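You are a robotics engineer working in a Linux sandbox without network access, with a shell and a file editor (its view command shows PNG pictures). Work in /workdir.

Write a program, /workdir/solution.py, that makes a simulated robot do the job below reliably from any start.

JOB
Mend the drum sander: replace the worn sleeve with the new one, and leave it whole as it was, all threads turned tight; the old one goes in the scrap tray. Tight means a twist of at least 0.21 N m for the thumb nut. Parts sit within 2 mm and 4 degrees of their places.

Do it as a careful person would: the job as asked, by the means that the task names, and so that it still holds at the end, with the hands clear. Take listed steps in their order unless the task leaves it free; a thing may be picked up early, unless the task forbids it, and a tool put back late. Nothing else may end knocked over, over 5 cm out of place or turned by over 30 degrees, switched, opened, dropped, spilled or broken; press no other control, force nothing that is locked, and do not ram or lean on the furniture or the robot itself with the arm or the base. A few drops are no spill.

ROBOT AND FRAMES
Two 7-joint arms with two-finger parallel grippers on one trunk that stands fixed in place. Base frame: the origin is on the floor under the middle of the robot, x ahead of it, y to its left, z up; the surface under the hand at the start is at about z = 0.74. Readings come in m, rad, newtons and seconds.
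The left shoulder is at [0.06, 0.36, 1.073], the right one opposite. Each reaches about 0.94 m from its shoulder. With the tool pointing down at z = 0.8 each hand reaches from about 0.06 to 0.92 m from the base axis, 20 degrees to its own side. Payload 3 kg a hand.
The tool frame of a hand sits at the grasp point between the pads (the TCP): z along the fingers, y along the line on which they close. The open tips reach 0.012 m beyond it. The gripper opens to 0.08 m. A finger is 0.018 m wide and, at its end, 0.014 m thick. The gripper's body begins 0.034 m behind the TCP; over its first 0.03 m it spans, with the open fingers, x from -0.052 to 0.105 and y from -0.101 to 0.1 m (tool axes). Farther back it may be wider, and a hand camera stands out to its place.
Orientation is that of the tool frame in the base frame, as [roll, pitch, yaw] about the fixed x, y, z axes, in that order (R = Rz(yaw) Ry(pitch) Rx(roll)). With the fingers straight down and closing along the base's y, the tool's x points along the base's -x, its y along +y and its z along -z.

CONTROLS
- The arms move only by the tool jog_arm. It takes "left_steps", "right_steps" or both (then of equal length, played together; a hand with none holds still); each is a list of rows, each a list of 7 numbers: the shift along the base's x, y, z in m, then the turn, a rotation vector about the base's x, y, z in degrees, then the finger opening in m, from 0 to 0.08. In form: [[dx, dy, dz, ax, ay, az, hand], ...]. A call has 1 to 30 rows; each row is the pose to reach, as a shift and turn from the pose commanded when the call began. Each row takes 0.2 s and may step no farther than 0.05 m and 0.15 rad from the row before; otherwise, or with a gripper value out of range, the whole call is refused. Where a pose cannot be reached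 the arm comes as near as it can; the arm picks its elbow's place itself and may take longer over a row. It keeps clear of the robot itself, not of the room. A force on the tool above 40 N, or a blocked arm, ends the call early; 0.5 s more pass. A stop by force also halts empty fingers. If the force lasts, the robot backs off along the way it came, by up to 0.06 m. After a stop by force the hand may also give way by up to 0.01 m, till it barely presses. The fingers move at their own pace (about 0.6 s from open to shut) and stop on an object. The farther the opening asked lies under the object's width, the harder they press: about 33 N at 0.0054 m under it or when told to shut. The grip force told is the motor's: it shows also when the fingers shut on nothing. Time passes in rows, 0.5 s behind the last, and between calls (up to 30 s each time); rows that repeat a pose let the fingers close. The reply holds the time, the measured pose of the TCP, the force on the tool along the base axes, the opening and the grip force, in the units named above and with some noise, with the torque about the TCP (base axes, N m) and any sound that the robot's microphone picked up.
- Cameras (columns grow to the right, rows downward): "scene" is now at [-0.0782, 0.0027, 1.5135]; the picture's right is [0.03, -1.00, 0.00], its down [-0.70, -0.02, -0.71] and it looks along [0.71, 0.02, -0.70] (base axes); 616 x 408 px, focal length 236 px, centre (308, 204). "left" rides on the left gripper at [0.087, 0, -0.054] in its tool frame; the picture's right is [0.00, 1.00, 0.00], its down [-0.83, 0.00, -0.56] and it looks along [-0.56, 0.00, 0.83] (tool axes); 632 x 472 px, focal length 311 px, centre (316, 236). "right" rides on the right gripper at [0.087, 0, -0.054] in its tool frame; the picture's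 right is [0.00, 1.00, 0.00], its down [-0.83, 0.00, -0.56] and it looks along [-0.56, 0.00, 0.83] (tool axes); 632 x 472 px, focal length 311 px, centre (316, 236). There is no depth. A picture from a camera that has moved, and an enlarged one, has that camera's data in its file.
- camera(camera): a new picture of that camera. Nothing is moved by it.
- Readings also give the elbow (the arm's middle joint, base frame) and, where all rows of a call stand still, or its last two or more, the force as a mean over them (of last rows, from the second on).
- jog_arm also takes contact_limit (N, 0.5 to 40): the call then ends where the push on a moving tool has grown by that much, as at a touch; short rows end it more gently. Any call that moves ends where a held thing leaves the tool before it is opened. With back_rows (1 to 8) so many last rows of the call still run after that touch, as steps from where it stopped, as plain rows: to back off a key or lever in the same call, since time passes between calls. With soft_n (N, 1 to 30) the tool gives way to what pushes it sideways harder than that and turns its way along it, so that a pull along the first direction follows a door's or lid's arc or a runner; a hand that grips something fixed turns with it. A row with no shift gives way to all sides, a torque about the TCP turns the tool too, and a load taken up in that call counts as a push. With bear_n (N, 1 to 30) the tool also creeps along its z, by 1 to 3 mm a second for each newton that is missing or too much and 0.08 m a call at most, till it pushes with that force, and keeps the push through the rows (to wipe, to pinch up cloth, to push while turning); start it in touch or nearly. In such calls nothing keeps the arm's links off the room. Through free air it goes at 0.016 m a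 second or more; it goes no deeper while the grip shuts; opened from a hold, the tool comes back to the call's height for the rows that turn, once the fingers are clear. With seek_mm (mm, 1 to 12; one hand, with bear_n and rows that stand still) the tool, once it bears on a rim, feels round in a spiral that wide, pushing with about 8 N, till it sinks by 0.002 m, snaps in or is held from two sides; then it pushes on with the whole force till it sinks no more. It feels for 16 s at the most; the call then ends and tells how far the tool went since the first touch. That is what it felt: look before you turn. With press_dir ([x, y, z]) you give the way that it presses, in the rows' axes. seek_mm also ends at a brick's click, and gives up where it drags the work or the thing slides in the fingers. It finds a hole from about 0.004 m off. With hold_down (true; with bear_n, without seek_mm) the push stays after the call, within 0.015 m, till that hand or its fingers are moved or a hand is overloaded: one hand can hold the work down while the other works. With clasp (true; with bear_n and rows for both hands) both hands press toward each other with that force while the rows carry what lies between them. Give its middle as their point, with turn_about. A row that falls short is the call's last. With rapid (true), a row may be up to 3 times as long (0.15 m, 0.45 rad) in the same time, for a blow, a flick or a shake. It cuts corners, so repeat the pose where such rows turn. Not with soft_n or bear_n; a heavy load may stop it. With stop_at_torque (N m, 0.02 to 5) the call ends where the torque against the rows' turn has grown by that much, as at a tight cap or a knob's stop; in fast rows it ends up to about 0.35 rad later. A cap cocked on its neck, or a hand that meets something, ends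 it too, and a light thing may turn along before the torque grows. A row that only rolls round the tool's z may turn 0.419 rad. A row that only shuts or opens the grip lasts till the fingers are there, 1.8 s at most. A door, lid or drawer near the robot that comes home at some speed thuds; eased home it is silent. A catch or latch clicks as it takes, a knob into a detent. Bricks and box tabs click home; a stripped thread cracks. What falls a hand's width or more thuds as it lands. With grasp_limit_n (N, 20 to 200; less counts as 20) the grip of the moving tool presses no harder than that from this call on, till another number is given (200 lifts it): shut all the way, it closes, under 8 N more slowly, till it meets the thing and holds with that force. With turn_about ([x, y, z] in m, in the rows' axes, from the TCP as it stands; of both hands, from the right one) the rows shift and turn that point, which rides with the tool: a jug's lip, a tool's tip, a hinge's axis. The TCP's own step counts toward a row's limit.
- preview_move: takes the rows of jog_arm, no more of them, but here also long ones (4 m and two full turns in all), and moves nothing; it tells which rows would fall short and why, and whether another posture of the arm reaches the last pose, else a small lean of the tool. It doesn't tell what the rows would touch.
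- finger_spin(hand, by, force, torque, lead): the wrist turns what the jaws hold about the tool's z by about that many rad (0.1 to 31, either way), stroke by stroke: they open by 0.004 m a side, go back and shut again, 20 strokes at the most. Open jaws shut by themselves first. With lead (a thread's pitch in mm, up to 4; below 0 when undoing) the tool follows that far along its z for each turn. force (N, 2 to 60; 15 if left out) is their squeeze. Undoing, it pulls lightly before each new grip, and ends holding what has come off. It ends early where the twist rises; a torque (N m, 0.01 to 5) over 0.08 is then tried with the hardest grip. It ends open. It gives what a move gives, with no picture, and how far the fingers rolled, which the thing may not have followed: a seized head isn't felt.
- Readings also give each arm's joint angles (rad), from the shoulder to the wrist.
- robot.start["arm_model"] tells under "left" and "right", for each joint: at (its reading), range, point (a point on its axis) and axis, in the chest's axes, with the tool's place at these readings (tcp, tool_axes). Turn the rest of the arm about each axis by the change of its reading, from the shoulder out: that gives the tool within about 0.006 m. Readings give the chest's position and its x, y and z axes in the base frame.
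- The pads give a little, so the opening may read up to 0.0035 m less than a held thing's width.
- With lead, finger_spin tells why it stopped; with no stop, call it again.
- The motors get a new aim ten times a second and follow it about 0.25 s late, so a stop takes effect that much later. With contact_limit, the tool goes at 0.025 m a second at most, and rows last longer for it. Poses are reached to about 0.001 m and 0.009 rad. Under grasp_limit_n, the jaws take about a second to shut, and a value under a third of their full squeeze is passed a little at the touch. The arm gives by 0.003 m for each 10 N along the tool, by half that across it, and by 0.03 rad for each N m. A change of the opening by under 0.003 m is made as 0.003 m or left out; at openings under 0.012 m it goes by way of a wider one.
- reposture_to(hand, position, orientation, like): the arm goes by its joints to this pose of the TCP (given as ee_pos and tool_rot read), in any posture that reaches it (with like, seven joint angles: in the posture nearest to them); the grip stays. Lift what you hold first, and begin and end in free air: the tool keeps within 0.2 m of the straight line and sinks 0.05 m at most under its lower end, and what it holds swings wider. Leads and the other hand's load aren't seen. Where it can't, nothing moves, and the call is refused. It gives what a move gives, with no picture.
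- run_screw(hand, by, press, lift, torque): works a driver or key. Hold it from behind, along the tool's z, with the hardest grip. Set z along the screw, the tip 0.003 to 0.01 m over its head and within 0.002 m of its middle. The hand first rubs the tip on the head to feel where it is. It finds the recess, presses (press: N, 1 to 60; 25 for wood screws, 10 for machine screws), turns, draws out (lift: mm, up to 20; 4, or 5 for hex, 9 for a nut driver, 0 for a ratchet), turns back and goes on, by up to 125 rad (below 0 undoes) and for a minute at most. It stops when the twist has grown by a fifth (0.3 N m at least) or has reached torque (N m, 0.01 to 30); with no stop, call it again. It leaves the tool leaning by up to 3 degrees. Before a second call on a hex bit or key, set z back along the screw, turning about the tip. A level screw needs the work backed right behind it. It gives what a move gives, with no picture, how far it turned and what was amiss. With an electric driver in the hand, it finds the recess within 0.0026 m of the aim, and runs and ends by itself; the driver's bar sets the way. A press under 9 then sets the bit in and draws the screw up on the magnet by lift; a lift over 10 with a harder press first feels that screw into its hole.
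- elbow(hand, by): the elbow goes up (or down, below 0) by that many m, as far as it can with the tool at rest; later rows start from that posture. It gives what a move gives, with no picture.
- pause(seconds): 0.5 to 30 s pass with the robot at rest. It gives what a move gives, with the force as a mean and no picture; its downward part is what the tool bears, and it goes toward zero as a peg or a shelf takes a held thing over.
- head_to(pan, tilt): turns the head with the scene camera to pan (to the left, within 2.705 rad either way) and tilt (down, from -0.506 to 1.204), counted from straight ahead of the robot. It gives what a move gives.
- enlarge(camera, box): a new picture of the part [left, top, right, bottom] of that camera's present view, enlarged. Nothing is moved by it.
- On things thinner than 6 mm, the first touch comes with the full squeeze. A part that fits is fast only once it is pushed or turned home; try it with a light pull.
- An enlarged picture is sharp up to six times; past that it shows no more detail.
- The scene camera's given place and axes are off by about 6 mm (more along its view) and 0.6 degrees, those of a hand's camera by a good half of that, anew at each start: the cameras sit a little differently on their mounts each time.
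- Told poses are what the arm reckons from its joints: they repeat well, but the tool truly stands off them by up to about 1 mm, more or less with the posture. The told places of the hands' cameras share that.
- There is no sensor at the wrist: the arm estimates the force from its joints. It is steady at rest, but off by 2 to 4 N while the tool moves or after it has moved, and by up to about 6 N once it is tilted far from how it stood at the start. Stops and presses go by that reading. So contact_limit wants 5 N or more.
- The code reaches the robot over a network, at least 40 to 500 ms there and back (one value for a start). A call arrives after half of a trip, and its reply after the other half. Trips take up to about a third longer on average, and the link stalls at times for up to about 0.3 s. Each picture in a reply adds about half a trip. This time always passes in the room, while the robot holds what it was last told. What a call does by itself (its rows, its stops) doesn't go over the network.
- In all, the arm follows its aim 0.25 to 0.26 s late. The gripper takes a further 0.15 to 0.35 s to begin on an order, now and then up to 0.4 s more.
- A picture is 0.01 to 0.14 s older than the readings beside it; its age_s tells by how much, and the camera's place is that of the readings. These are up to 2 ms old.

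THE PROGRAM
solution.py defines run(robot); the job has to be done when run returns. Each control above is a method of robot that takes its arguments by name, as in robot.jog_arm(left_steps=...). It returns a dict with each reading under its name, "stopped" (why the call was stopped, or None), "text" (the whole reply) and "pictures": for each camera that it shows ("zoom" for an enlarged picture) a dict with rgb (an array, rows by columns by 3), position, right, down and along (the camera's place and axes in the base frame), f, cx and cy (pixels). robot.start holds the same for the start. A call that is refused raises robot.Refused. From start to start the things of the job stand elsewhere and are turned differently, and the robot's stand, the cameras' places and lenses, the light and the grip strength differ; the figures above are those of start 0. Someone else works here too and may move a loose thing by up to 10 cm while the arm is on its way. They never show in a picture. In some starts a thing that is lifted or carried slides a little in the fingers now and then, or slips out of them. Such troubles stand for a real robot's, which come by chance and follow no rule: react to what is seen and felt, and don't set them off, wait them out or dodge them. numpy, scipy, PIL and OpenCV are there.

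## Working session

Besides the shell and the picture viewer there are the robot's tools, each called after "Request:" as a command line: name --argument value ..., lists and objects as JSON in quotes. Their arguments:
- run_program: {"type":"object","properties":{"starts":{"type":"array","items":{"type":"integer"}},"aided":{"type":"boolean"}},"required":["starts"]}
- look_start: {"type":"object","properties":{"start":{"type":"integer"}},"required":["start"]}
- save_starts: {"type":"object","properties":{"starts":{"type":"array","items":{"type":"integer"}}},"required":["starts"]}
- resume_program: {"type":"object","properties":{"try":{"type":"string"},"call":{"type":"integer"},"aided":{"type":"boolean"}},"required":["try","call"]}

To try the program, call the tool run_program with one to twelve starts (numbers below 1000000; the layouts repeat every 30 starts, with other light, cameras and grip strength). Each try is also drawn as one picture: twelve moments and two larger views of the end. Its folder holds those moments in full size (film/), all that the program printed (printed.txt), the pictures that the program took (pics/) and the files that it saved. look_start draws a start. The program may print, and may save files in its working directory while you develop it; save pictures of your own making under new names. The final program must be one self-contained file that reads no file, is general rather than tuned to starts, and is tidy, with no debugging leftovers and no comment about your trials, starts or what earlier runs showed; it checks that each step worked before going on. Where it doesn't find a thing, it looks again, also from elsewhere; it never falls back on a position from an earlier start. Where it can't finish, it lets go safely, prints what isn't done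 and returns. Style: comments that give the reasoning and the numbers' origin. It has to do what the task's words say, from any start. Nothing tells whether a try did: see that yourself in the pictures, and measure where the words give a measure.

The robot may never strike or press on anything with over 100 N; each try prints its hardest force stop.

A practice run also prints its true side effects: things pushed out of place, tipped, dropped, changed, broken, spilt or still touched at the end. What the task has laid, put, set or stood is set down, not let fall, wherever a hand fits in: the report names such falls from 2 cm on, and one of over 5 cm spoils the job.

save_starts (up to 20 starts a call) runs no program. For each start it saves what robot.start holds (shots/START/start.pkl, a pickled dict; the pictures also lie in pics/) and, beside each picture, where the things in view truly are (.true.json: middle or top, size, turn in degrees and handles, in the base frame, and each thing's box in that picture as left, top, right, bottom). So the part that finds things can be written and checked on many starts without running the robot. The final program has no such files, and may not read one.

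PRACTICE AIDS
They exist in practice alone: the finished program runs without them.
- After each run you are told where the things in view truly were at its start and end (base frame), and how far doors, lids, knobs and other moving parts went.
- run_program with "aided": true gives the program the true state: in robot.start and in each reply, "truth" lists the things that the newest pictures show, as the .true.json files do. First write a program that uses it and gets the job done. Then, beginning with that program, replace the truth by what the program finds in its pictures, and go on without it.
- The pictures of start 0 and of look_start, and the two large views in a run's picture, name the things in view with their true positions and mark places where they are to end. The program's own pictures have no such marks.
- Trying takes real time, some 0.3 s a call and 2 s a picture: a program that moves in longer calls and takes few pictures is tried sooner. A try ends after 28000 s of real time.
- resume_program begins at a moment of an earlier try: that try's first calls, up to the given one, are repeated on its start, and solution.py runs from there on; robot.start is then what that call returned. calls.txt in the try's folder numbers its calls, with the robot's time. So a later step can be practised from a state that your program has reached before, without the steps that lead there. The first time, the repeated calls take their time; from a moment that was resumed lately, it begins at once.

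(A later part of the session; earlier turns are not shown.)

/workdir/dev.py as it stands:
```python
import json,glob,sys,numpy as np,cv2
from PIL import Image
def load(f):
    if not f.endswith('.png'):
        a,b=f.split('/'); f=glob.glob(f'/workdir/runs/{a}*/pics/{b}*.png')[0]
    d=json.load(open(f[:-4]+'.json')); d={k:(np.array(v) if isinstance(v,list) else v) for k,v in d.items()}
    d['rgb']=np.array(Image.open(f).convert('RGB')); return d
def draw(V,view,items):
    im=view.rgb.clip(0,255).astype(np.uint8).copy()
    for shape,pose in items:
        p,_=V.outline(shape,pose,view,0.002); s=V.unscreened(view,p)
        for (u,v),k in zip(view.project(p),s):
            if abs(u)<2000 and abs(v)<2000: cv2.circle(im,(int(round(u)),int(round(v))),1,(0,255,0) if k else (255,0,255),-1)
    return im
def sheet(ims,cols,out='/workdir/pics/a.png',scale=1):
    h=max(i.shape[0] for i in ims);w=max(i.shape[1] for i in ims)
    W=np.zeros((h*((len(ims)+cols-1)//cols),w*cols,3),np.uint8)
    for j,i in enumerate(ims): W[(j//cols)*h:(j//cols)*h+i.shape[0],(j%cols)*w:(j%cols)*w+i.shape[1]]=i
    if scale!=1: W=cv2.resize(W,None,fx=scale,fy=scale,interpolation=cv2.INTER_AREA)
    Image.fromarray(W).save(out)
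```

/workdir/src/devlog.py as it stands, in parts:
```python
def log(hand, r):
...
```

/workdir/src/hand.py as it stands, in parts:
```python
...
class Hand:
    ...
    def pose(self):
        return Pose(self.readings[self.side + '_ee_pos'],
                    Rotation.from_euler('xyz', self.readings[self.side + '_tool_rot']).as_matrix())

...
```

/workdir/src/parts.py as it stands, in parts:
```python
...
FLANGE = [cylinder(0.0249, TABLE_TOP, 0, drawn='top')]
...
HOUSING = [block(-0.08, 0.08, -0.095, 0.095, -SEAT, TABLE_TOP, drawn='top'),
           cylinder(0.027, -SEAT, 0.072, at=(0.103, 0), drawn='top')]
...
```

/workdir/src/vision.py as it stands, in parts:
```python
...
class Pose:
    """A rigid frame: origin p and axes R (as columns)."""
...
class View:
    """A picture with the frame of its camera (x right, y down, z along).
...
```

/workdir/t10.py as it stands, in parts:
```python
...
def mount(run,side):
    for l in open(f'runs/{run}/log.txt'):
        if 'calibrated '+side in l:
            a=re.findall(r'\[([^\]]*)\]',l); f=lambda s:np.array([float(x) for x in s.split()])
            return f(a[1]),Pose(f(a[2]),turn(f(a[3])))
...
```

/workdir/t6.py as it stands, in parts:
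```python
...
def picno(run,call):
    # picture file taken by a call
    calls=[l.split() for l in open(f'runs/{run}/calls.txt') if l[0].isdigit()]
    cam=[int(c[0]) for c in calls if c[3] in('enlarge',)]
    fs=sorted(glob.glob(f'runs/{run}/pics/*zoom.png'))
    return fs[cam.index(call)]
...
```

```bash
        goal = Pose([0.45, -0.42 * hand.inward, 1.08], down(0))
        if self.active is hand:
            self.travel(hand, goal)
            self.active = None
        else:
            hand.move(goal)

    def nearest_hand(self, *points):
        """The hand that best reaches all the points, or at least the first."""
        def strain(hand):
            stretches = [hand.stretch(Pose(point, down(0))) for point in points]
            return stretches[0] > REACH - 0.01, max(stretches)
        return min(self.hands, key=strain)

    def first_in_reach(self, hand, choices):
        for tool, pose in islice(choices, 12):
            if hand.reaches(tool, self.cruising_height(hand, hand.aim.R, tool.R)):
                return tool, pose
        return None

    def seat_pose(self, hand, height=0.0):
        return Pose([*self.bench.sander.p[:2], self.seat_z[hand] + height])

    def work_pose(self, hand, height):
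        return Pose(self.seat_pose(hand, height).p, hand.upright(WORK_YAW))

    # Looking

    def look_bench(self, middle=None, half_width=0.45):
        """The scene camera's view, enlarged to the bench from its front edge to behind the sander."""
        middle = self.bench.sander.p if middle is None else middle
        area = hull([block(-0.27, 0.15, -half_width, half_width, BENCH_Z, BENCH_Z + 0.12)], Pose([*middle[:2], 0]))
        reply = self.robot.enlarge(camera='scene', box=self.scene.box_around(area))
        return View(reply['pictures']['zoom'], self.scene_mount)

    def find_sander(self):
        """Searches the arms' working range with the scene camera, turning the head if need be."""
        for pan in (0, 0.3, -0.3):
            self.robot.head_to(pan=pan, tilt=0.8)
            self.scene_mount = Pose()
            self.scene = View(self.robot.camera(camera='scene')['pictures']['scene'])
            middle = np.array([0.68, 0.8 * pan, BENCH_Z + SEAT])
            guesses = [Pose(middle, turn(yaw * DEG * UP)) for yaw in range(-40, 41, 8)]
            pose, match = locate(HOUSING + STACK, guesses, self.look_bench(middle), [0.2, 0.3, 0],
                                 [0.02, 0.02, 0.001, 1e-3, 1e-3, 0.1], step=0.006)
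            dbg('sander', pose.p, rotvec_of(pose.R), round(match, 2))  #DEV
            if match > GOOD:
                return Pose(pose.p, turn(rotvec_of(pose.R) * UP))
        raise Trouble('the sander is not to be seen')

    def overlook(self, hand, shape, depth):
        """Finds the whole sander with the hand's camera, also if it was pushed by 10 cm; gives view and pose."""
        sander = self.bench.sander
        for back, side in ((0.06, 0.0), (0.03, 0.06), (0.1, -0.04)):
            self.travel(hand, hand.within_reach(Pose(sander.p + [-back, -side * hand.inward, 0.185], down(0))))
            view = hand.look()
            for yaws, spread, step in (([0], 0.04, 0.003), (range(-30, 31, 5), 0.12, 0.005)):
                pose, match = locate(shape, [sander * Pose(R=turn(yaw * DEG * UP)) for yaw in yaws], view,
                                     [spread, spread, depth], [0.01, 0.01, depth + 1e-4, 0.004, 0.004, 0.1], step=step)
                dbg('overlook', pose.p, rotvec_of(pose.R), round(match, 2))  #DEV
                if match > GOOD:
                    return view, Pose(pose.p, turn(rotvec_of(pose.R) * UP))
        raise Trouble(f'the {hand.side} camera does not find the sander')

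    def sander_has_moved(self, hand):
        """Finds the sander anew, since it stands loose on the bench."""
        before, (_, pose) = self.bench.sander, self.overlook(hand, HOUSING + FLANGE, 0.0)
        moved = np.linalg.norm((pose.p - before.p)[:2]) > 0.002
        if moved:
            self.bench.sander = Pose([*pose.p[:2], before.p[2]], pose.R)
        return moved

    def calibrate(self, hand):
        """Measures the spindle's place and the true place of the hand's camera together.

        The camera's error turns with the hand and the spindle does not, so views from four sides tell
        them apart. Only the height stays open, and that is felt on top of the nut.
        """
        far, sander = self.overlook(hand, HOUSING + STACK, 0.015)
        over = (NUT_TOP + TIP + 0.022) * UP     # The height is still uncertain by 1 cm.
        views, seen = [], []
        for yaw in (-50, 205, 125, 40):
            hand.move(Pose(sander.p + over, hand.upright(yaw)), STRIKE_SAFE)
            view = hand.look(hull(STACK, sander, 0.012))
            pose, match = locate(STACK, spun(sander), view, [0.024, 0.024, 0.006], [0.01] * 3 + [0.006, 0.006, 1])
            dbg('near', pose.p, round(match, 2))  #DEV
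            if match > GOOD:
                views.append(view)
                seen.append(pose)
        if len(views) < 3:
            raise Trouble(f'the {hand.side} camera does not see the spindle clearly')
        # The place as seen is the true place less the camera's offset, turned into the base frame.
        rows = np.vstack([np.c_[np.eye(3), -view.told.R] for view in views])
        axis = sander.p + np.linalg.lstsq(rows, np.concatenate([pose.p - sander.p for pose in seen]), rcond=0.1)[0][:3]
        hand.opening = 0.015    # Both fingertips then come down on the knob, either side of its bore.
        hand.move(Pose(axis + over, hand.aim.R))
        axis[2] = hand.touch(0.045) - NUT_TOP
        offset = np.mean([(axis - pose.p) @ view.told.R for view, pose in zip(views, seen)], 0)
        for view in [far] + views:
            view.frame = view.told * Pose(offset)
        pose, match = fit(STACK, Pose(axis, turn(rotvec_of(seen[-1].R) * UP)), [far] + views,
                          [0.003, 0.003, 1e-6, 0.001, 0.001, 1], mount_slack=[0.004] * 3 + [0.006] * 3, reach=0.0015)
        mount = far.told.inverse() * far.frame
        dbg('calibrated', hand.side, pose.p, round(match, 2), mount.p, rotvec_of(mount.R))  #DEV
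        if np.linalg.norm(mount.p) > 0.02:
            raise Trouble('the thumb nut was not felt where it was seen')
        hand.mount, self.seat_z[hand] = mount, pose.p[2]
        self.bench.sander = Pose(pose.p, sander.R)

    def find_spindle(self, hand, part):
        """Brings the held part over the spindle, high enough to see past it, and measures the spindle's place."""
        for _ in range(2):
            self.travel(hand, self.work_pose(hand, STUD_TOP + hand.held.p[2] + 0.03))
            guess = self.seat_pose(hand)
            view = hand.look(hull(part.beneath, guess, 0.006))
            pose, match = locate(part.beneath, [guess], view, [0.008, 0.008, 0],
                                 [0.005, 0.005, 1e-4, 1e-3, 1e-3, 1e-6], step=0.001)
            dbg('spindle', pose.p, pose.p - guess.p, round(match, 2))  #DEV
            if match > GOOD:
                if part not in SLEEVES:     # What sits on the spindle has play; the stud itself is the surer mark.
                    stud, match = fit(STUD, pose, [view], [0.0005, 0.0005] + [1e-6] * 4, reach=0.0007)
                    dbg('  stud', stud.p - guess.p, round(match, 2))  #DEV
                    pose = stud if match > GOOD else pose
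                self.bench.sander.p[:2] = pose.outward(part.mouth * UP)[:2]
                return
            if not self.sander_has_moved(hand):
                break
        raise Trouble(f'the spindle does not look ready for the {part.name}')

    def on_spindle(self, hand, part):
        """The part's pose if it is on the spindle, at any height, else None."""
        hand.opening = part.width + SPARE
        half = (part.mouth - part.seat) / 2
        for _ in range(2):
            self.travel(hand, self.work_pose(hand, part.mouth + max(part.height, 0.015) + TIP + 0.005))
            guess = self.seat_pose(hand, part.seat + half)
            view = hand.look(np.vstack([hull(part.shape, guess.shifted(z * UP), 0.01) for z in (-half, half)]))
            view.screens += [] if part is NUT else [(STUD, self.seat_pose(hand))]
            for rock in (0.003, 0.1):
                pose, match = locate(part.shape, part.spins(guess), view, [0.003, 0.003, half + 0.001],
                                     [0.002, 0.002, 0.003, rock, rock, 1.0 if part.sided else 1e-6], step=0.001)
                dbg('on_spindle', part.name, pose.p - self.seat_pose(hand, part.seat).p, pose.R[:2, 2] / DEG, round(match, 2))  #DEV
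                # A rim beneath can pass for the part, but only for one that would be sunk below its seat.
                if match > GOOD and self.over_seat(hand, part, pose) > -0.003:
                    return pose
            if not self.sander_has_moved(hand):
                break
        return None

    def over_seat(self, hand, part, pose):
        return pose.p[2] - self.seat_z[hand] - part.seat

    def look_closer(self, hand, part, point):
        """The pose of the part if the hand's camera finds it near this point, in any attitude, else None."""
        self.travel(hand, self.bench.viewpoint(hand, part, point, self.cruising_height(hand, down(0))))
        view = hand.look(point + (part.width + 0.025) * np.r_[np.eye(3), -np.eye(3)])
        odd = [tilt for tilt in range(15, 180 if part.sided else 90, 15) if tilt not in part.rests]
        return next(iter(self.bench.search(part, view, point, [0.03, 0.03], 0.002, [*part.rests, *odd])), None)

    def bench_views(self, part):
        """Views of the bench, each one more trouble to get than the one before."""
        for _ in range(2):      # The part may be moved while the hand is on its way to it.
            yield self.look_bench()
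        if self.active:
            self.rest(self.active)
        sander = self.bench.sander
        for y in (0, -0.3, 0.3):
            yield self.look_bench(sander.p + [0, y, 0], 0.2)
        for x, y in ((-0.12, 0), (-0.03, -0.14), (0.05, -0.05), (-0.1, -0.3), (-0.03, 0.14), (0.05, 0.05), (-0.1, 0.3)):
            point = sander.outward([x, y, 0])
            point[2] = self.bench.level(part, point) + 0.005
            hand = self.nearest_hand(point)
            self.travel(hand, self.bench.viewpoint(hand, part, point, self.cruising_height(hand, down(0))))
            yield hand.look()

    def find(self, part, bound_for):
        """The pose of a part that is off the spindle. What a wide view suggests is checked from close by."""
        for view in self.bench_views(part):
            middle = self.bench.sander.p - [0.05, 0, SEAT]
            for guess in self.bench.search(part, view, middle, [0.24, 0.48], 0.004, part.rests)[:2]:
                hand = self.nearest_hand(guess.p, bound_for)
                pose = self.look_closer(hand, part, part.middle(guess))
                if pose:
                    return pose
        raise Trouble(f'the {part.name} is nowhere to be seen')

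    def find_tray(self):
        for view in self.bench_views(WORN):
            if self.bench.find_tray(view):
                return self.bench.tray
        raise Trouble('the scrap tray is nowhere to be seen')

    # Handling

    def grip(self, hand, part, pose, goal):
        """From just above, goes down round the part and shuts the fingers on it."""
        if hand.feel(goal.p[2] + 0.002, 10, 0.004) and hand.pose.p[2] > goal.p[2] + 0.004:
            raise Trouble(f'the fingers met something on the way to the {part.name}')
        hand.settle(goal)
        hand.shut(part, pose)

    def pick_up(self, part, lying, bound_for):
        """Takes a part that lies about, and lifts it; returns the hand that has it."""
        first = self.nearest_hand(lying.p, bound_for)
        for hand in sorted(self.hands, key=lambda hand: hand is not first):
            choice = self.first_in_reach(hand, self.bench.grasps(hand, part, lying))
            if choice:
                break
        else:
            raise Trouble(f'no hand gets at the {part.name}')
        goal, pose = choice
        hand.opening = part.width + SPARE
        above = (hull(part.shape, pose)[:, 2].max() + TIP + 0.018 - goal.p[2]) * UP
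        self.travel(hand, goal.shifted(above))
        rock = 0.003 if abs(pose.R[2, 2]) > 0.999 else 0.05
        again, match = locate(part.shape, [pose], hand.look(hull(part.shape, pose, 0.01)), [0.006, 0.006, 0],
                              [0.005, 0.005, 0.001, rock, rock, 0.3 if part.sided else 1e-6])
        dbg('pick_up', part.name, again.p - pose.p, round(match, 2), truth(part, again))  #DEV
        if match < GOOD:
            raise Trouble(f'the {part.name} is no longer where it was')
        goal = goal.shifted((part.middle(again) - part.middle(pose)) * [1, 1, 0])
        hand.move(goal.shifted(above - 0.008 * UP), STRIKE_SAFE)
        self.bench.loose.pop(part, None)
        self.grip(hand, part, again, goal)
        self.rise(hand)
        return hand

    def fetch(self, part, bound_for, lying=None):
        """Gets the part upright into a hand that reaches its goal, setting it down between grips as needed."""
        for _ in range(5):
            hand = self.pick_up(part, lying or self.find(part, bound_for), bound_for)
            if hand.see_load() and hand.holds_straight() and hand.stretch(Pose(bound_for, down(0))) < REACH - 0.005:
                return hand
            lying = self.lay_down(hand)
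        raise Trouble(f'the {part.name} does not come upright into the fingers')

    def set_down(self, hand, places):
        """Sets the held part down at one of the places; returns its pose as it is then seen, or None."""
        part = hand.part
        for _ in range(3):      # If the part slides on the way, the hand has to stand otherwise.
            choice = self.first_in_reach(hand, self.bench.landings(hand, places))
            if not choice:
                raise Trouble(f'there is no room to set the {part.name} down')
            goal, pose = choice
            self.travel(hand, goal.shifted(0.04 * UP))
            made_out = hand.see_load()
            if np.linalg.norm((goal * hand.held).p - pose.p) < 0.002:
                break
        if hand.lower((pose * hand.held.inverse()).p[2], 6) > 0.006 and made_out:
            raise Trouble(f'the {part.name} met something on its way down')
        hand.release()
        self.bench.loose[part] = pose
        hand.move(hand.aim.shifted(0.04 * UP), STRIKE_SAFE)
        seen = self.look_closer(hand, part, part.middle(pose))
        self.bench.loose[part] = seen or pose
        return seen

    def lay_down(self, hand):
        return self.set_down(hand, self.bench.bare_places(self.look_bench(), self.hands))

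    def unscrew(self, hand, pose):
        """Turns the nut until it is off its thread and held. The hand drifts, so it is centred every two turns."""
        force = 25
        for _ in range(8):
            goal = Pose(pose.p + (NUT.waist + 0.005) * UP, hand.aim.R)
            hand.move(goal, STRIKE_SAFE)
            hand.settle(goal)
            hand.spin(by=-4 * np.pi, force=force, lead=-PITCH)
            if hand.opening == 0:
                hand.part, hand.held = NUT, Pose((NUT.waist + 0.004) * UP, FINGERS_DOWN)
                return
            before, pose = pose, self.look_at_nut(hand)
            if pose.p[2] < before.p[2] + 0.001:     # It has not risen: the fingers slipped on it.
                force = 60
        raise Trouble('the thumb nut does not come off')

    def look_at_nut(self, hand):
        """Draws the fingers back from the nut after turning it, and returns its pose."""
        hand.opening = NUT.width + SPARE
        hand.move(self.work_pose(hand, STUD_TOP + NUT.height + TIP + 0.005))
        pose = self.on_spindle(hand, NUT)
        if pose is None:
            raise Trouble('the thumb nut has left the spindle')
        return pose

    def take_off(self, hand, part, pose):
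        if part is NUT:
            self.unscrew(hand, pose)
        else:
            # The tips must stay above the washer's lower face, or they would meet the sleeve,
            # and the palm must stay above the stud.
            z = max(pose.p[2] + max(part.waist + 0.003, TIP + 0.0005), self.seat_z[hand] + STUD_TOP - PALM)
            hand.move(Pose([*pose.p[:2], hand.aim.p[2]], hand.aim.R))
            self.grip(hand, part, pose, Pose([*pose.p[:2], z], hand.aim.R))
        if hand.feel(self.seat_z[hand] + STUD_TOP + hand.held.p[2] + 0.008, 30, 0.004):
            raise Trouble(f'the {part.name} does not come off')
        self.rise(hand)
        if not hand.see_load():
            raise Trouble(f'the {part.name} is not to be made out in the fingers')

    def slide_on(self, hand):
        """Lowers the held part over the spindle and lets it go there."""
        part = hand.part
        for _ in range(4):
            self.find_spindle(hand, part)
            if not (hand.see_load() and hand.holds_straight()):
                raise Trouble(f'the {part.name} has slid in the fingers')
            # The nut rests on the thread's first turn, 8 mm over its seat. A sleeve can be led down
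            # only till the stud nears the palm, and slides the last few mm by itself.
            home = max(part.seat + (0.008 if part is NUT else 0), STUD_TOP - PALM - hand.held.p[2] + 0.004)
            goal = self.work_pose(hand, home) * Pose(R=FINGERS_DOWN) * hand.held.inverse()
            mouth = goal.shifted((part.mouth + 0.003 - home) * UP)
            hand.move(Pose([*mouth.p[:2], hand.aim.p[2]], mouth.R))
            if not hand.feel(mouth.p[2], 8, 0.004):
                hand.settle(mouth)
            short = hand.lower(goal.p[2], 20, 0.003) if part is NEW else hand.lower(goal.p[2], 7, 0.0015)
            dbg('inserted', part.name, hand.pose.p - goal.p)  #DEV
            # A sleeve that binds when it is half on is better pressed home than pulled at.
            if short < (0.025 if part is NEW else 0.003) or hand.feel(mouth.p[2] + 0.003, 15, 0.004):
                hand.release()
                hand.move(hand.aim.shifted(0.035 * UP), STRIKE_SAFE)
                return
        raise Trouble(f'the {part.name} does not go onto the spindle')

    def press_home(self, hand, part):
        """Pushes a part down the spindle with both fingertips on its rim."""
        hand.opening = 0.032
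        hand.move(hand.aim)
        hand.lower(self.seat_z[hand] + part.seat + part.height + TIP - 0.003, 28)

    def let_go(self):
        """Frees the working hand after trouble, without letting anything fall."""
        hand = self.active
        if hand is None:
            return
        if hand.part:
            hand.jog([hand.aim] * 4)    # Fingers that have lost their load need this long to shut.
            foot = self.bench.sander.inward((hand.pose * hand.held).p)
            threaded = np.hypot(*foot[:2]) < 0.005 and foot[2] < hand.part.mouth - 0.004
            if hand.gap > 0.004 and not threaded:
                try:
                    self.lay_down(hand)
                except (Trouble, self.robot.Refused):
                    if hand.part and hand.gap > 0.004:
                        hand.lower(self.bench.z + TIP, 8, 0.004)
        if hand.part:
            hand.release()
        self.rise(hand)

    # The steps. Each one looks first how things stand, so it can be run again after any trouble.

    def survey(self):
        for hand in self.hands:
            self.rest(hand)
        roughly = self.find_sander()
        self.bench = Bench(roughly)
        for hand in sorted(self.hands, key=lambda hand: hand is self.nearest_hand(roughly.p)):
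            hand.mount = Pose()
            self.calibrate(hand)
        # The sander's measured place corrects the scene camera, whose errors come to 3 cm at the most.
        error = self.bench.sander.p - roughly.p
        self.scene_mount = Pose(error @ self.scene.told.R if np.linalg.norm(error) < 0.045 else (0, 0, 0))
        view = self.look_bench()
        self.bench.find_tray(view)
        for pose in self.bench.search(NEW, view, self.bench.sander.p - [0.05, 0, SEAT], [0.24, 0.48], 0.004, [0])[:1]:
            self.bench.loose[NEW] = pose

    def lay_aside(self, part):
        hand = self.nearest_hand(self.bench.sander.p)
        pose = self.on_spindle(hand, part)
        if pose:
            self.take_off(hand, part, pose)
        else:
            pose = self.find(part, self.bench.sander.p)
            if part in self.bench.loose and np.linalg.norm(pose.p - self.bench.loose[part].p) < 0.01:
                return
            hand = self.pick_up(part, pose, self.bench.sander.p)
            hand.see_load()
        if self.lay_down(hand) is None:
            raise Trouble(f'the {part.name} is not where it was laid')

    def scrap_worn(self):
        tray = self.find_tray()
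        hand = self.nearest_hand(self.bench.sander.p, tray.p)
        pose = self.on_spindle(hand, WORN)
        if pose:
            self.take_off(hand, WORN, pose)
        else:
            pose = self.find(WORN, tray.p)
            if self.is_scrapped(pose):
                return
            hand = self.fetch(WORN, tray.p, pose)
        for _ in range(3):      # The tray may be moved while the hand is on its way.
            self.travel(hand, self.bench.viewpoint(hand, WORN, tray.p + 0.04 * UP, self.cruising_height(hand, down(0))))
            if not (self.bench.find_tray(hand.look()) or self.bench.find_tray(self.look_bench())):
                raise Trouble('the scrap tray is no longer to be seen')
            before, tray = tray, self.bench.tray
            if np.linalg.norm(tray.p - before.p) < 0.02:
                break
        pose = self.set_down(hand, [tray.outward([x, 0, TRAY_FLOOR]) for x in (0, -0.012)])
        self.bench.find_tray(hand.look())
        if pose is None or not self.is_scrapped(pose):
            raise Trouble('the worn sleeve is not in the scrap tray')

    def is_scrapped(self, pose):
        ends = pose.outward([[0, 0, 0], [0, 0, WORN.height]])
        return self.bench.in_tray(ends).all()

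    def put_on(self, part):
        """Gets the part onto the spindle; returns the hand that did it and the part's pose."""
        hand = self.nearest_hand(self.bench.sander.p)
        pose = None if part in self.bench.loose else self.on_spindle(hand, part)
        if pose is None:
            hand = self.fetch(part, self.bench.sander.p)
            self.slide_on(hand)
            pose = self.on_spindle(hand, part)
        if pose is None:
            raise Trouble(f'the {part.name} is not on the spindle')
        return hand, pose

    def seat(self, part):
        hand, pose = self.put_on(part)
        if self.over_seat(hand, part, pose) > 0.0015:
            self.press_home(hand, part)
            pose = self.on_spindle(hand, part)
            if pose and self.over_seat(hand, part, pose) > 0.002:
                self.take_off(hand, part, pose)
            if pose is None or hand.part:
                raise Trouble(f'the {part.name} does not go down to its seat')

    def screw_on_nut(self):
        """Done when the twist has reached TIGHT twice running and the nut is seen down on the washer."""
        hand, pose = self.put_on(NUT)
        tight = 0
        for _ in range(12):
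            goal = Pose(pose.p + (NUT.waist + 0.003) * UP, hand.aim.R)
            hand.move(goal, STRIKE_SAFE)
            hand.settle(goal)
            tight = tight + 1 if 'torque asked' in hand.spin(by=6 * np.pi, force=20, lead=PITCH, torque=TIGHT) else 0
            pose = self.look_at_nut(hand)
            if tight >= 2 and self.over_seat(hand, NUT, pose) < 0.0015:
                return
            if tight >= 3:      # Tight while still high: it sits askew on the thread, so begin afresh.
                self.take_off(hand, NUT, pose)
                break
        raise Trouble('the thumb nut does not come down tight')

    def stand_clear(self):
        if self.active:
            self.rest(self.active)

    def attempt(self, step):
        """Runs a step till it works. A part may slip more than once, hence six tries."""
        for _ in range(6):
            for action in (step, self.let_go):
                try:
                    action()
                    if action is step:
                        return True
                except (Trouble, self.robot.Refused) as trouble:
                    print('Trouble:', trouble)
                    dbg('TROUBLE', trouble)  #DEV
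        return False


def run(robot):
    robot = Spy(robot)  #DEV
    job = Job(robot)
    steps = [('find the sander', job.survey),
             ('take off the thumb nut', lambda: job.lay_aside(NUT)),
             ('take off the washer', lambda: job.lay_aside(WASHER)),
             ('put the worn sleeve in the scrap tray', job.scrap_worn),
             ('put on the new sleeve', lambda: job.seat(NEW)),
             ('put on the washer', lambda: job.seat(WASHER)),
             ('screw the thumb nut tight', job.screw_on_nut),
             ('take the hands clear', job.stand_clear)]
    steps = resumed(job, steps)  #DEV
    for number, (_, step) in enumerate(steps):
        dbg('STEP', _)  #DEV
        if not job.attempt(step):
            print('Not done:', '; '.join(name for name, _ in steps[number:]))
            return
    print('Done: the new sleeve is on, the thumb nut is tight, and the worn sleeve is in the scrap tray.')
E
cat >> src/devlog.py <<'E'


def resumed(job, steps):
    return steps
E
sed -i 's#src/vision.py src/hand.py src/parts.py src/job.py#src/vision.py src/parts.py src/hand.py src/bench.py src/job.py#' build.sh && ./build.sh && python -m pyflakes solution.py; wc -l solution.py
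cat > t10.py <<'E'
import solution as S, time, re, glob
from solution import *
from dev import *
np.set_printoptions(precision=4,suppress=True,linewidth=200)
S.dbg=print
def mount(run,side):
    for l in open(f'runs/{run}/log.txt'):
        if 'calibrated '+side in l:
            a=re.findall(r'\[([^\]]*)\]',l); f=lambda s:np.array([float(x) for x in s.split()])
            return f(a[1]),Pose(f(a[2]),turn(f(a[3])))
if __name__=='__main__':
    run='012_start0'
    v=View(load(sorted(glob.glob(f'runs/{run}/pics/*zoom.png'))[-1]))
    p,m=locate(HOUSING+DRUM,[Pose([.65,-.005,.796])],v,[.04,.04,0],[.02,.02,.001,1e-3,1e-3,.1],step=.004); print(p.p,m)
    b=Bench(Pose(p.p))
    t=time.time(); b.find_tray(v); print(time.time()-t)
    for part in (NEW,WORN,NUT,WASHER):
        v.screens=[]
        t=time.time(); r=b.search(part,v,b.sander.p-[.05,0,SEAT],[.24,.48],.004,part.rests); print(time.time()-t,len(r))
E
python t10.py
```

```text
1411 solution.py
[0.6506 0.0074 0.7956] 0.7842230200767517
tray [0.6208 0.2776 0.7393] 0.2275973988688612 0.92
0.2509033679962158
search new sleeve [([0.541, -0.203, 0.761], 88, 0.98), ([0.54, -0.202, 0.762], 90, 0.98), ([0.509, -0.194, 0.761], 90, 0.66)] 
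0.5116784572601318 2
search worn sleeve [([0.623, 0.279, 0.779], 0, 0.91), ([0.623, 0.279, 0.779], 0, 0.87), ([0.666, 0.004, 0.9], 0, 0.63)] 
0.3904564380645752 2
search thumb nut [([0.498, 0.01, 0.75], 0, 0.95), ([0.488, 0.01, 0.75], 0, 0.66), ([0.377, 0.071, 0.75], 0, 0.6)] 
0.30979299545288086 1
search clamp washer [([0.499, -0.089, 0.742], 0, 0.85), ([0.387, 0.009, 0.742], 0, 0.61), ([0.504, 0.003, 0.742], 0, 0.61)] 
0.294858455657959 3
python3.13: No module named pyflakes
```

Request:
run_program --starts '[0,21]' --aided true

```text
start 0: the program ran to its end; ended at 897 s after 350 calls; force stops 0; side effects: drum nut on the floor; picture: runs/017_start0/film.png
truly, at the start (base frame, m): new sleeve middle [0.597, -0.259, 0.775], turned 171.0 degrees; clamp washer middle [0.65, -0.005, 0.868], turned -90.0 degrees; thumb nut middle [0.65, -0.005, 0.881], turned -90.0 degrees; worn sleeve middle [0.65, -0.005, 0.831], turned -90.0 degrees; scrap tray top [0.62, 0.265, 0.744], turned -90.0 degrees; mailer leaflet middle [0.833, -0.395, 0.873], turned 90.0 degrees; scrap tray middle [0.62, 0.265, 0.755], turned -90.0 degrees; sander leaflet middle [0.84, 0.393, 0.873], turned -92.0 degrees
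truly, at the end (base frame, m): new sleeve middle [0.648, -0.006, 0.831], turned -144.0 degrees; clamp washer middle [0.648, -0.006, 0.868], turned -89.0 degrees; thumb nut middle [0.015, -1.269, 0.015], turned -154.0 degrees; worn sleeve middle [0.62, 0.265, 0.779], turned -44.0 degrees; scrap tray top [0.62, 0.265, 0.744], turned -90.0 degrees; scrap tray middle [0.62, 0.265, 0.755], turned -90.0 degrees
truly, parts that move: white mailer tuck flap turns from 90 (shut) to 0 (open) degrees: -0 at the start, -0 to -0 on the way, -0 at the end; white mailer lid turns from 90 (shut) to 0 (open) degrees: -0 at the start, -0 to -0 on the way, -0 at the end; white mailer left lid wing turns from 90 (shut) to 0 (open) degrees: 0 at the start, 0 to 0 on the way, 0 at the end; white mailer right lid wing turns from 90 (shut) to 0 (open) degrees: 0 at the start, 0 to 0 on the way, 0 at the end; white mailer back wall turns from 90 (shut) to 0 (open) degrees: -0 at the start, -0 to -0 on the way, -0 at the end; white mailer left back ear turns from 90 (shut) to 0 (open) degrees: 0 at the start, 0 to 0 on the way, 0 at the end; white mailer right back ear turns from 90 (shut) to 0 (open) degrees: 0 at the start, 0 to 0 on the way, 0 at the end
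Trouble: there is no room to set the thumb nut down
Trouble: stopped in row 6 (right hand): the held thing left the tool; the commanded pose is now the measured one
Trouble: stopped in row 5 (right hand): the held thing left the tool; the commanded pose is now the measured one
Trouble: the thumb nut is no longer where it was
Trouble: the thumb nut is no longer where it was
Trouble: the thumb nut is no longer where it was
Trouble: the thumb nut is no longer where it was
Not done: screw the thumb nut tight; take the hands clear

start 21: the program ran to its end; ended at 869 s after 258 calls; force stops 0; side effects: none; picture: runs/017_start21/film.png
truly, at the start (base frame, m): new sleeve middle [0.648, -0.146, 0.775], turned -92.0 degrees; clamp washer middle [0.7, 0.095, 0.868], turned -90.0 degrees; thumb nut middle [0.7, 0.095, 0.881], turned -90.0 degrees; worn sleeve middle [0.7, 0.095, 0.831], turned -90.0 degrees; scrap tray top [0.67, 0.365, 0.744], turned -90.0 degrees; scrap tray middle [0.67, 0.365, 0.755], turned -90.0 degrees
truly, at the end (base frame, m): new sleeve middle [0.7, 0.096, 0.831], turned -138.0 degrees; clamp washer middle [0.7, 0.096, 0.868], turned -92.0 degrees; thumb nut middle [0.699, 0.095, 0.881], turned -160.0 degrees; worn sleeve middle [0.673, 0.367, 0.779], turned -45.0 degrees; scrap tray top [0.67, 0.365, 0.744], turned -90.0 degrees; scrap tray middle [0.67, 0.365, 0.755], turned -90.0 degrees
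truly, parts that move: white mailer tuck flap turns from 90 (shut) to 0 (open) degrees: -0 at the start, -0 to -0 on the way, -0 at the end; white mailer lid turns from 90 (shut) to 0 (open) degrees: -0 at the start, -0 to -0 on the way, -0 at the end; white mailer left lid wing turns from 90 (shut) to 0 (open) degrees: 0 at the start, 0 to 0 on the way, 0 at the end; white mailer right lid wing turns from 90 (shut) to 0 (open) degrees: 0 at the start, 0 to 0 on the way, 0 at the end; white mailer back wall turns from 90 (shut) to 0 (open) degrees: -0 at the start, -0 to -0 on the way, -0 at the end; white mailer left back ear turns from 90 (shut) to 0 (open) degrees: 0 at the start, 0 to 0 on the way, 0 at the end; white mailer right back ear turns from 90 (shut) to 0 (open) degrees: 0 at the start, 0 to 0 on the way, 0 at the end
Trouble: stopped in row 4 (left hand): the held thing left the tool; the commanded pose is now the measured one
Done: the new sleeve is on, the thumb nut is tight, and the worn sleeve is in the scrap tray.
```

```bash
cd /workdir && cat > ev.sh <<'E'
#!/bin/bash
# ev.sh RUN [from] [to]: the log without plain moves
awk -F'[][]' -v a=${2:-0} -v b=${3:-99999} '$2>=a && $2<=b' runs/$1/log.txt | grep -v "lean \[.*[0-9] *$" | grep -v "changed by as much" | sed 's/; the commanded pose.*//; s/ F \[.*Mz [-0-9.]*//' | cut -c1-${W:-210}
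E
chmod +x ev.sh; ./ev.sh 017_start0 40 | grep -v "^\S* search.*truth.*XX" | awk 'NR<=200' | cut -c1-190 | head -90
```

```text
[40] calibrated left [ 0.6499 -0.0047  0.7964] 0.9 [ 0.0014 -0.002   0.0019] [ 0.002  -0.0027  0.0018]
[41] tray [0.6185 0.2651 0.74  ] 0.2992986834994007 0.95
[41] search new sleeve [([0.597, -0.257, 0.775], 0, 0.9), ([0.598, -0.257, 0.775], 0, 0.85), ([0.593, -0.255, 0.775], 0, 0.83)] truth [0.597, -0.259, 0.775] tilt 0 err [-0.2  2.5  0.4]
[41] STEP take off the thumb nut
[46] on_spindle thumb nut [-0.0002 -0.0015  0.0002] [-0.006   0.0003] 0.93
[51] 176 r spin<unscrew<take_off [0.649, -0.0057, 0.891] lean [-0.2  0.5] yaw -134 gap 0.0485 0.1 ['fingers rolled: -12.566', 'strokes: 5']
[55] on_spindle thumb nut [ 0.0001 -0.0014  0.0027] [-0.0088 -0.0027] 0.93
[57] 246 r spin<unscrew<take_off [0.6489, -0.0058, 0.8932] lean [-0.3 -0. ] yaw -135 gap 0.0485 0.1 ['fingers rolled: -12.566', 'strokes: 5']
[61] on_spindle thumb nut [-0.0006 -0.0018  0.0054] [-0.0035  0.0015] 0.94
[63] 316 r spin<unscrew<take_off [0.6488, -0.0056, 0.896] lean [-0.3  0. ] yaw -134 gap 0.0485 0.1 ['fingers rolled: -12.566', 'strokes: 5']
[67] on_spindle thumb nut [-0.0011 -0.0018  0.0079] [-0.0059  0.0022] 0.95
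[69] 336 r spin<unscrew<take_off [0.6484, -0.0057, 0.9019] lean [0.1 0. ] yaw -115 gap 0.0314 22.4 ['fingers rolled: -3.491', 'strokes: 2', 'stopped: it has come off its thread and is still 
[72] see_load thumb nut [-0.0002 -0.0003  0.0181] [-0.2342  0.0468] 0.91 truth [0.649, -0.006, 0.921] tilt 0 err [-0.9  0.2 -0.5]
[85] TROUBLE there is no room to set the thumb nut down
[107] on_spindle thumb nut [-0.0009 -0.0021  0.0078] [-0.0091  0.0081] 0.95
[110] 410 r spin<unscrew<take_off [0.6481, -0.007, 0.9022] lean [ 0.1 -0.1] yaw 127 gap 0.0293 22.6 ['fingers rolled: -4.538', 'strokes: 5', 'stopped: it has come off its thread and is still
[113] see_load thumb nut [ 0.0001 -0.0001  0.0193] [-0.1574  0.0063] 0.9 truth [0.648, -0.006, 0.919] tilt 0 err [ 0.  -0.7  0.1]
[118] see_load thumb nut [ 0.0002 -0.0001  0.0189] [-0.2205 -0.0104] 0.93 truth [0.495, 0.022, 0.79] tilt 0 err [-0.4 -2.   0.5]
[123] search thumb nut [([0.494, 0.021, 0.75], 0, 0.97), ([0.506, 0.022, 0.75], 0, 0.19), ([0.483, 0.022, 0.75], 0, 0.15)] truth [0.495, 0.022, 0.75] tilt 0 err [-0.6 -1.3  0.4]
[123] STEP take off the washer
[126] on_spindle clamp washer [-0.0014 -0.0028  0.0008] [-0.0042  0.0135] 0.84
[135] see_load clamp washer [ 0.0001 -0.0001  0.0118] [0.1256 0.0463] 0.93 truth [0.648, -0.006, 0.913] tilt 0 err [ 0.3 -1.6  0.7]
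[140] see_load clamp washer [ 0.0002 -0.0002  0.0121] [ 0.1429 -0.0412] 0.89 truth [0.495, -0.088, 0.781] tilt 0 err [-0.3 -2.1  1.1]
[145] search clamp washer [([0.495, -0.089, 0.743], 0, 0.89), ([0.487, -0.091, 0.743], 0, 0.16), ([0.492, -0.096, 0.743], 0, 0.14)] truth [0.495, -0.088, 0.742] tilt 0 err [-0.4 -1.1  1.2]
[145] STEP put the worn sleeve in the scrap tray
[146] tray [0.6185 0.2651 0.7401] 0.2818076188014473 0.95
[150] on_spindle worn sleeve [-0.001  -0.0015  0.0001] [0.0083 0.007 ] 0.97
[158] see_load worn sleeve [ 0.0001 -0.0001  0.0624] [-0.0563  0.3298] 0.94 truth [0.649, -0.006, 0.944] tilt 0 err [-0.4 -0.3  0.6]
[162] tray [0.6201 0.2653 0.7392] 0.05643104570987655 0.88
[165] see_load worn sleeve [ 0.0001 -0.      0.0625] [-0.0587  0.2889] 0.92 truth [0.62, 0.265, 0.817] tilt 0 err [-0.2  0.3  0.7]
[170] search worn sleeve [([0.62, 0.265, 0.78], 0, 0.97), ([0.628, 0.267, 0.779], 0, 0.35), ([0.611, 0.268, 0.779], 0, 0.32)] truth [0.62, 0.265, 0.779] tilt 0 err [0.2 0.2 0.8]
[171] tray [0.6198 0.2653 0.7394] -0.026737206350287594 0.96
[171] STEP put on the new sleeve
[172] search new sleeve [([0.597, -0.257, 0.775], 0, 0.9), ([0.598, -0.257, 0.775], 0, 0.86), ([0.594, -0.256, 0.775], 0, 0.85)] truth [0.597, -0.259, 0.775] tilt 0 err [-0.2  2.4  0.4]
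[175] search new sleeve [([0.596, -0.26, 0.776], 0, 0.98), ([0.585, -0.257, 0.775], 0, 0.28), ([0.577, -0.26, 0.775], 0, 0.21)] truth [0.597, -0.259, 0.775] tilt 0 err [-1.  -1.1  0.6]
[178] pick_up new sleeve [ 0.0001 -0.0005  0.0002] 0.97 truth [0.597, -0.259, 0.775] tilt 0 err [-0.9 -1.6  0.8]
[186] see_load new sleeve [ 0.0003 -0.0004  0.0528] [-0.0572  0.354 ] 0.96 truth [0.597, -0.259, 0.946] tilt 0 err [-1.  -1.5  1. ]
[188] spindle [ 0.6486 -0.0072  0.7957] [-0.0013 -0.0025  0.    ] 0.85
[189] see_load new sleeve [ 0.0008 -0.0009  0.0527] [0.0411 0.4391] 0.94 truth [0.649, -0.004, 0.951] tilt 0 err [-0.3 -1.3  0.4]
[195] inserted new sleeve [ 0.0002 -0.0002 -0.0035]
[199] on_spindle new sleeve [-0.0003 -0.0004  0.0004] [ 0.0034 -0.0195] 0.98
[199] STEP put on the washer
[200] search clamp washer [([0.62, 0.265, 0.747], 0, 0.87), ([0.497, -0.087, 0.743], 0, 0.84), ([0.503, 0.015, 0.743], 0, 0.5)] truth [0.495, -0.088, 0.742] tilt 0 err [124.7 353.    4.9]
[204] search clamp washer [([0.62, 0.266, 0.747], 0, 0.47), ([0.617, 0.266, 0.752], 15, 0.34), ([0.601, 0.235, 0.753], 15, 0.17)] truth [0.495, -0.088, 0.742] tilt 0 err [125.4 354.    4.9]
[207] search clamp washer [([0.494, -0.089, 0.743], 0, 0.87), ([0.491, -0.095, 0.743], 0, 0.17), ([0.486, -0.092, 0.743], 0, 0.16)] truth [0.495, -0.088, 0.742] tilt 0 err [-0.6 -1.   1.2]
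[210] pick_up clamp washer [ 0.0004 -0.0009 -0.0001] 0.83 truth [0.495, -0.088, 0.742] tilt 0 err [-0.2 -1.9  1.1]
[218] see_load clamp washer [-0.     -0.0002  0.0131] [-0.0396  0.199 ] 0.91 truth [0.495, -0.089, 0.913] tilt 0 err [-0.3 -1.   0.7]
[220] spindle [ 0.6481 -0.0074  0.7957] [-0.0005 -0.0003  0.    ] 0.85
[220]   stud [-0.0003 -0.0002  0.    ] 0.67
[221] see_load clamp washer [-0.     -0.0002  0.0132] [-0.0379  0.1767] 0.96 truth [0.648, -0.006, 0.919] tilt 0 err [-0.2 -1.2  0.2]
[225] inserted clamp washer [-0.0001 -0.0002  0.0002]
[229] on_spindle clamp washer [-0.0003 -0.      0.0006] [0.0171 0.0279] 0.89
[229] STEP screw the thumb nut tight
[230] search thumb nut [([0.496, 0.022, 0.75], 0, 0.94), ([0.562, 0.212, 0.75], 0, 0.7), ([0.486, 0.021, 0.75], 0, 0.65)] truth [0.495, 0.022, 0.75] tilt 0 err [1.1 0.1 0.4]
[233] search thumb nut [([0.494, 0.021, 0.75], 0, 0.96), ([0.484, 0.023, 0.75], 0, 0.24), ([0.488, 0.031, 0.75], 0, 0.13)] truth [0.495, 0.022, 0.75] tilt 0 err [-0.6 -1.4  0.4]
[236] pick_up thumb nut [ 0.0002 -0.0002  0.0001] 0.96 truth [0.495, 0.022, 0.75] tilt 0 err [-0.4 -1.5  0.5]
[242] 656 r move<rise<pick_up [0.4945, 0.0201, 0.8888] lean [ 0.4 -0.1] yaw -0 gap 0.0 25.3 ['stopped in row 6 (right hand): the held thing left the tool
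[242] TROUBLE stopped in row 6 (right hand): the held thing left the tool
[248] on_spindle thumb nut [-0.0002  0.003   0.011 ] [-0.0027 -0.0012] 0.16
[248] on_spindle thumb nut [0.     0.0031 0.0109] [-0.0863  0.2011] 0.15
[251] overlook [ 0.6489 -0.006   0.7964] [0.0015 0.0009 0.0048] 0.59
[251] overlook [ 0.6489 -0.006   0.7964] [0.0015 0.0009 0.0051] 0.59
[253] overlook [ 0.6491 -0.0087  0.7964] [-0.001   0.0009  0.0119] 0.55
[253] overlook [ 0.6491 -0.0057  0.7964] [-0.0002  0.0004  0.0108] 0.52
[255] overlook [ 0.6483 -0.0061  0.7964] [0.001  0.0012 0.0066] 0.64
[256] search thumb nut [([0.454, -0.028, 0.75], 0, 0.87), ([0.451, -0.027, 0.75], 0, 0.8), ([0.564, 0.213, 0.75], 0, 0.63)] truth [0.456, -0.028, 0.75] tilt 180 err [-1.8  0.4  0.4]
[258] search thumb nut [([0.456, -0.029, 0.75], 180, 0.93), ([0.456, -0.029, 0.75], 0, 0.42), ([0.446, -0.029, 0.75], 0, 0.25)] truth [0.456, -0.028, 0.75] tilt 180 err [-0.3 -1.2  0.4]
[262] pick_up thumb nut [ 0.0006 -0.0002  0.0001] 0.84 truth [0.456, -0.028, 0.75] tilt 180 err [ 0.3 -1.4  0.5]
[270] see_load thumb nut [ 0.0051 -0.0003 -0.0019] [-40.7273  -0.2103] 0.81 truth [0.456, -0.028, 0.922] tilt 180 err [-0.1 -0.8 -0.1]
[275] 714 r move<travel<set_down [0.459, -0.107, 0.9004] lean [  0.3 -24.7] yaw 0 gap 0.0 0.1 ['heard: thud', 'stopped in row 5 (right hand): the held thing left the tool
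[275] TROUBLE stopped in row 5 (right hand): the held thing left the tool
[276] 716 r let_go<attempt<run [0.459, -0.107, 0.9005] lean [  0.3 -24.7] yaw 0 gap 0.0 22.7 ['heard: thud']
[281] on_spindle thumb nut [-0.0001  0.0032  0.011 ] [ 0.0027 -0.0043] 0.2
[281] on_spindle thumb nut [-0.0002  0.0033  0.011 ] [ 0.3755 -0.4569] 0.18
[284] overlook [ 0.6486 -0.0074  0.7964] [-0.0004  0.0005  0.0112] 0.49
[284] overlook [ 0.6487 -0.0059  0.7964] [0.0019 0.0002 0.0077] 0.59
[286] overlook [ 0.6489 -0.0087  0.7964] [-0.0013  0.0007  0.0113] 0.54
[286] overlook [ 0.6489 -0.0057  0.7964] [-0.      0.0002  0.0097] 0.53
[288] overlook [ 0.6482 -0.0058  0.7964] [0.0009 0.0012 0.0085] 0.64
[289] search thumb nut [([0.366, 0.437, 0.756], 90, 0.74), ([0.366, 0.384, 0.756], 89, 0.73), ([0.359, 0.429, 0.756], 91, 0.66)] truth [0.015, -1.269, 0.015] tilt 90 err [ 351.4 1705.7  740.
[292] search thumb nut [([0.373, 0.46, 0.756], 86, 0.75), ([0.392, 0.434, 0.755], 65, 0.61), ([0.392, 0.419, 0.755], 65, 0.61)] truth [0.015, -1.269, 0.015] tilt 90 err [ 357.7 1728.8  741.4
[297] pick_up thumb nut [ 0.0062  0.0003 -0.    ] 0.26 truth [0.015, -1.269, 0.015] tilt 90 err [ 363.9 1729.1  741.5]
[297] TROUBLE the thumb nut is no longer where it was
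[302] on_spindle thumb nut [-0.0019 -0.003  -0.0008] [-0.0004 -0.0002] 0.14
[302] on_spindle thumb nut [-0.0019 -0.0033 -0.001 ] [0.6837 1.4162] 0.18
[305] overlook [ 0.649  -0.0063  0.7964] [0.0016 0.0002 0.0063] 0.63
[306] search thumb nut [([0.366, 0.437, 0.756], 90, 0.78), ([0.366, 0.385, 0.756], 90, 0.74), ([0.354, 0.424, 0.755], 91, 0.7)] truth [0.015, -1.269, 0.015] tilt 90 err [ 351.3 1705.5  740.5
[309] search thumb nut [([0.373, 0.46, 0.756], 86, 0.71), ([0.39, 0.406, 0.755], 65, 0.62), ([0.381, 0.461, 0.756], 87, 0.5)] truth [0.015, -1.269, 0.015] tilt 90 err [ 357.6 1728.8  741.4]
[314] pick_up thumb nut [ 0.0046 -0.0016 -0.0001] 0.31 truth [0.015, -1.269, 0.015] tilt 90 err [ 362.1 1727.3  741.3]
[314] TROUBLE the thumb nut is no longer where it was
```

```bash
cd /workdir && cat > t11.py <<'E'
from t10 import *
def pic(run,call):
    run=glob.glob(f'runs/{run}*')[0]
    calls=[l.split() for l in open(f'{run}/calls.txt') if l[0].isdigit()]
    kind=[c[3] for c in calls if int(c[0])==call][0]
    cam=[int(c[0]) for c in calls if c[3]==kind]
    fs=sorted(f for f in glob.glob(f'{run}/pics/*.png') if '/000_' not in f and ('zoom' in f)==(kind=='enlarge'))
    return load(fs[cam.index(call)-len(cam)])
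if __name__=='__main__':
    p,m=mount('017_start0','right'); p2,m2=mount('017_start0','left')
    ims=[]
    for c in (251,253):
        v=View(pic('017_start0',c),m); ims.append(draw(S,v,[(HOUSING+FLANGE,Pose([.6489,-.006,.7964]))])[::-1,::-1])
    ims.append(pic('017_start0',289)['rgb']); ims.append(pic('017_start0',292)['rgb'][::-1,::-1])
    sheet(ims,2)
E
python t11.py
```

```text
(no output)
```

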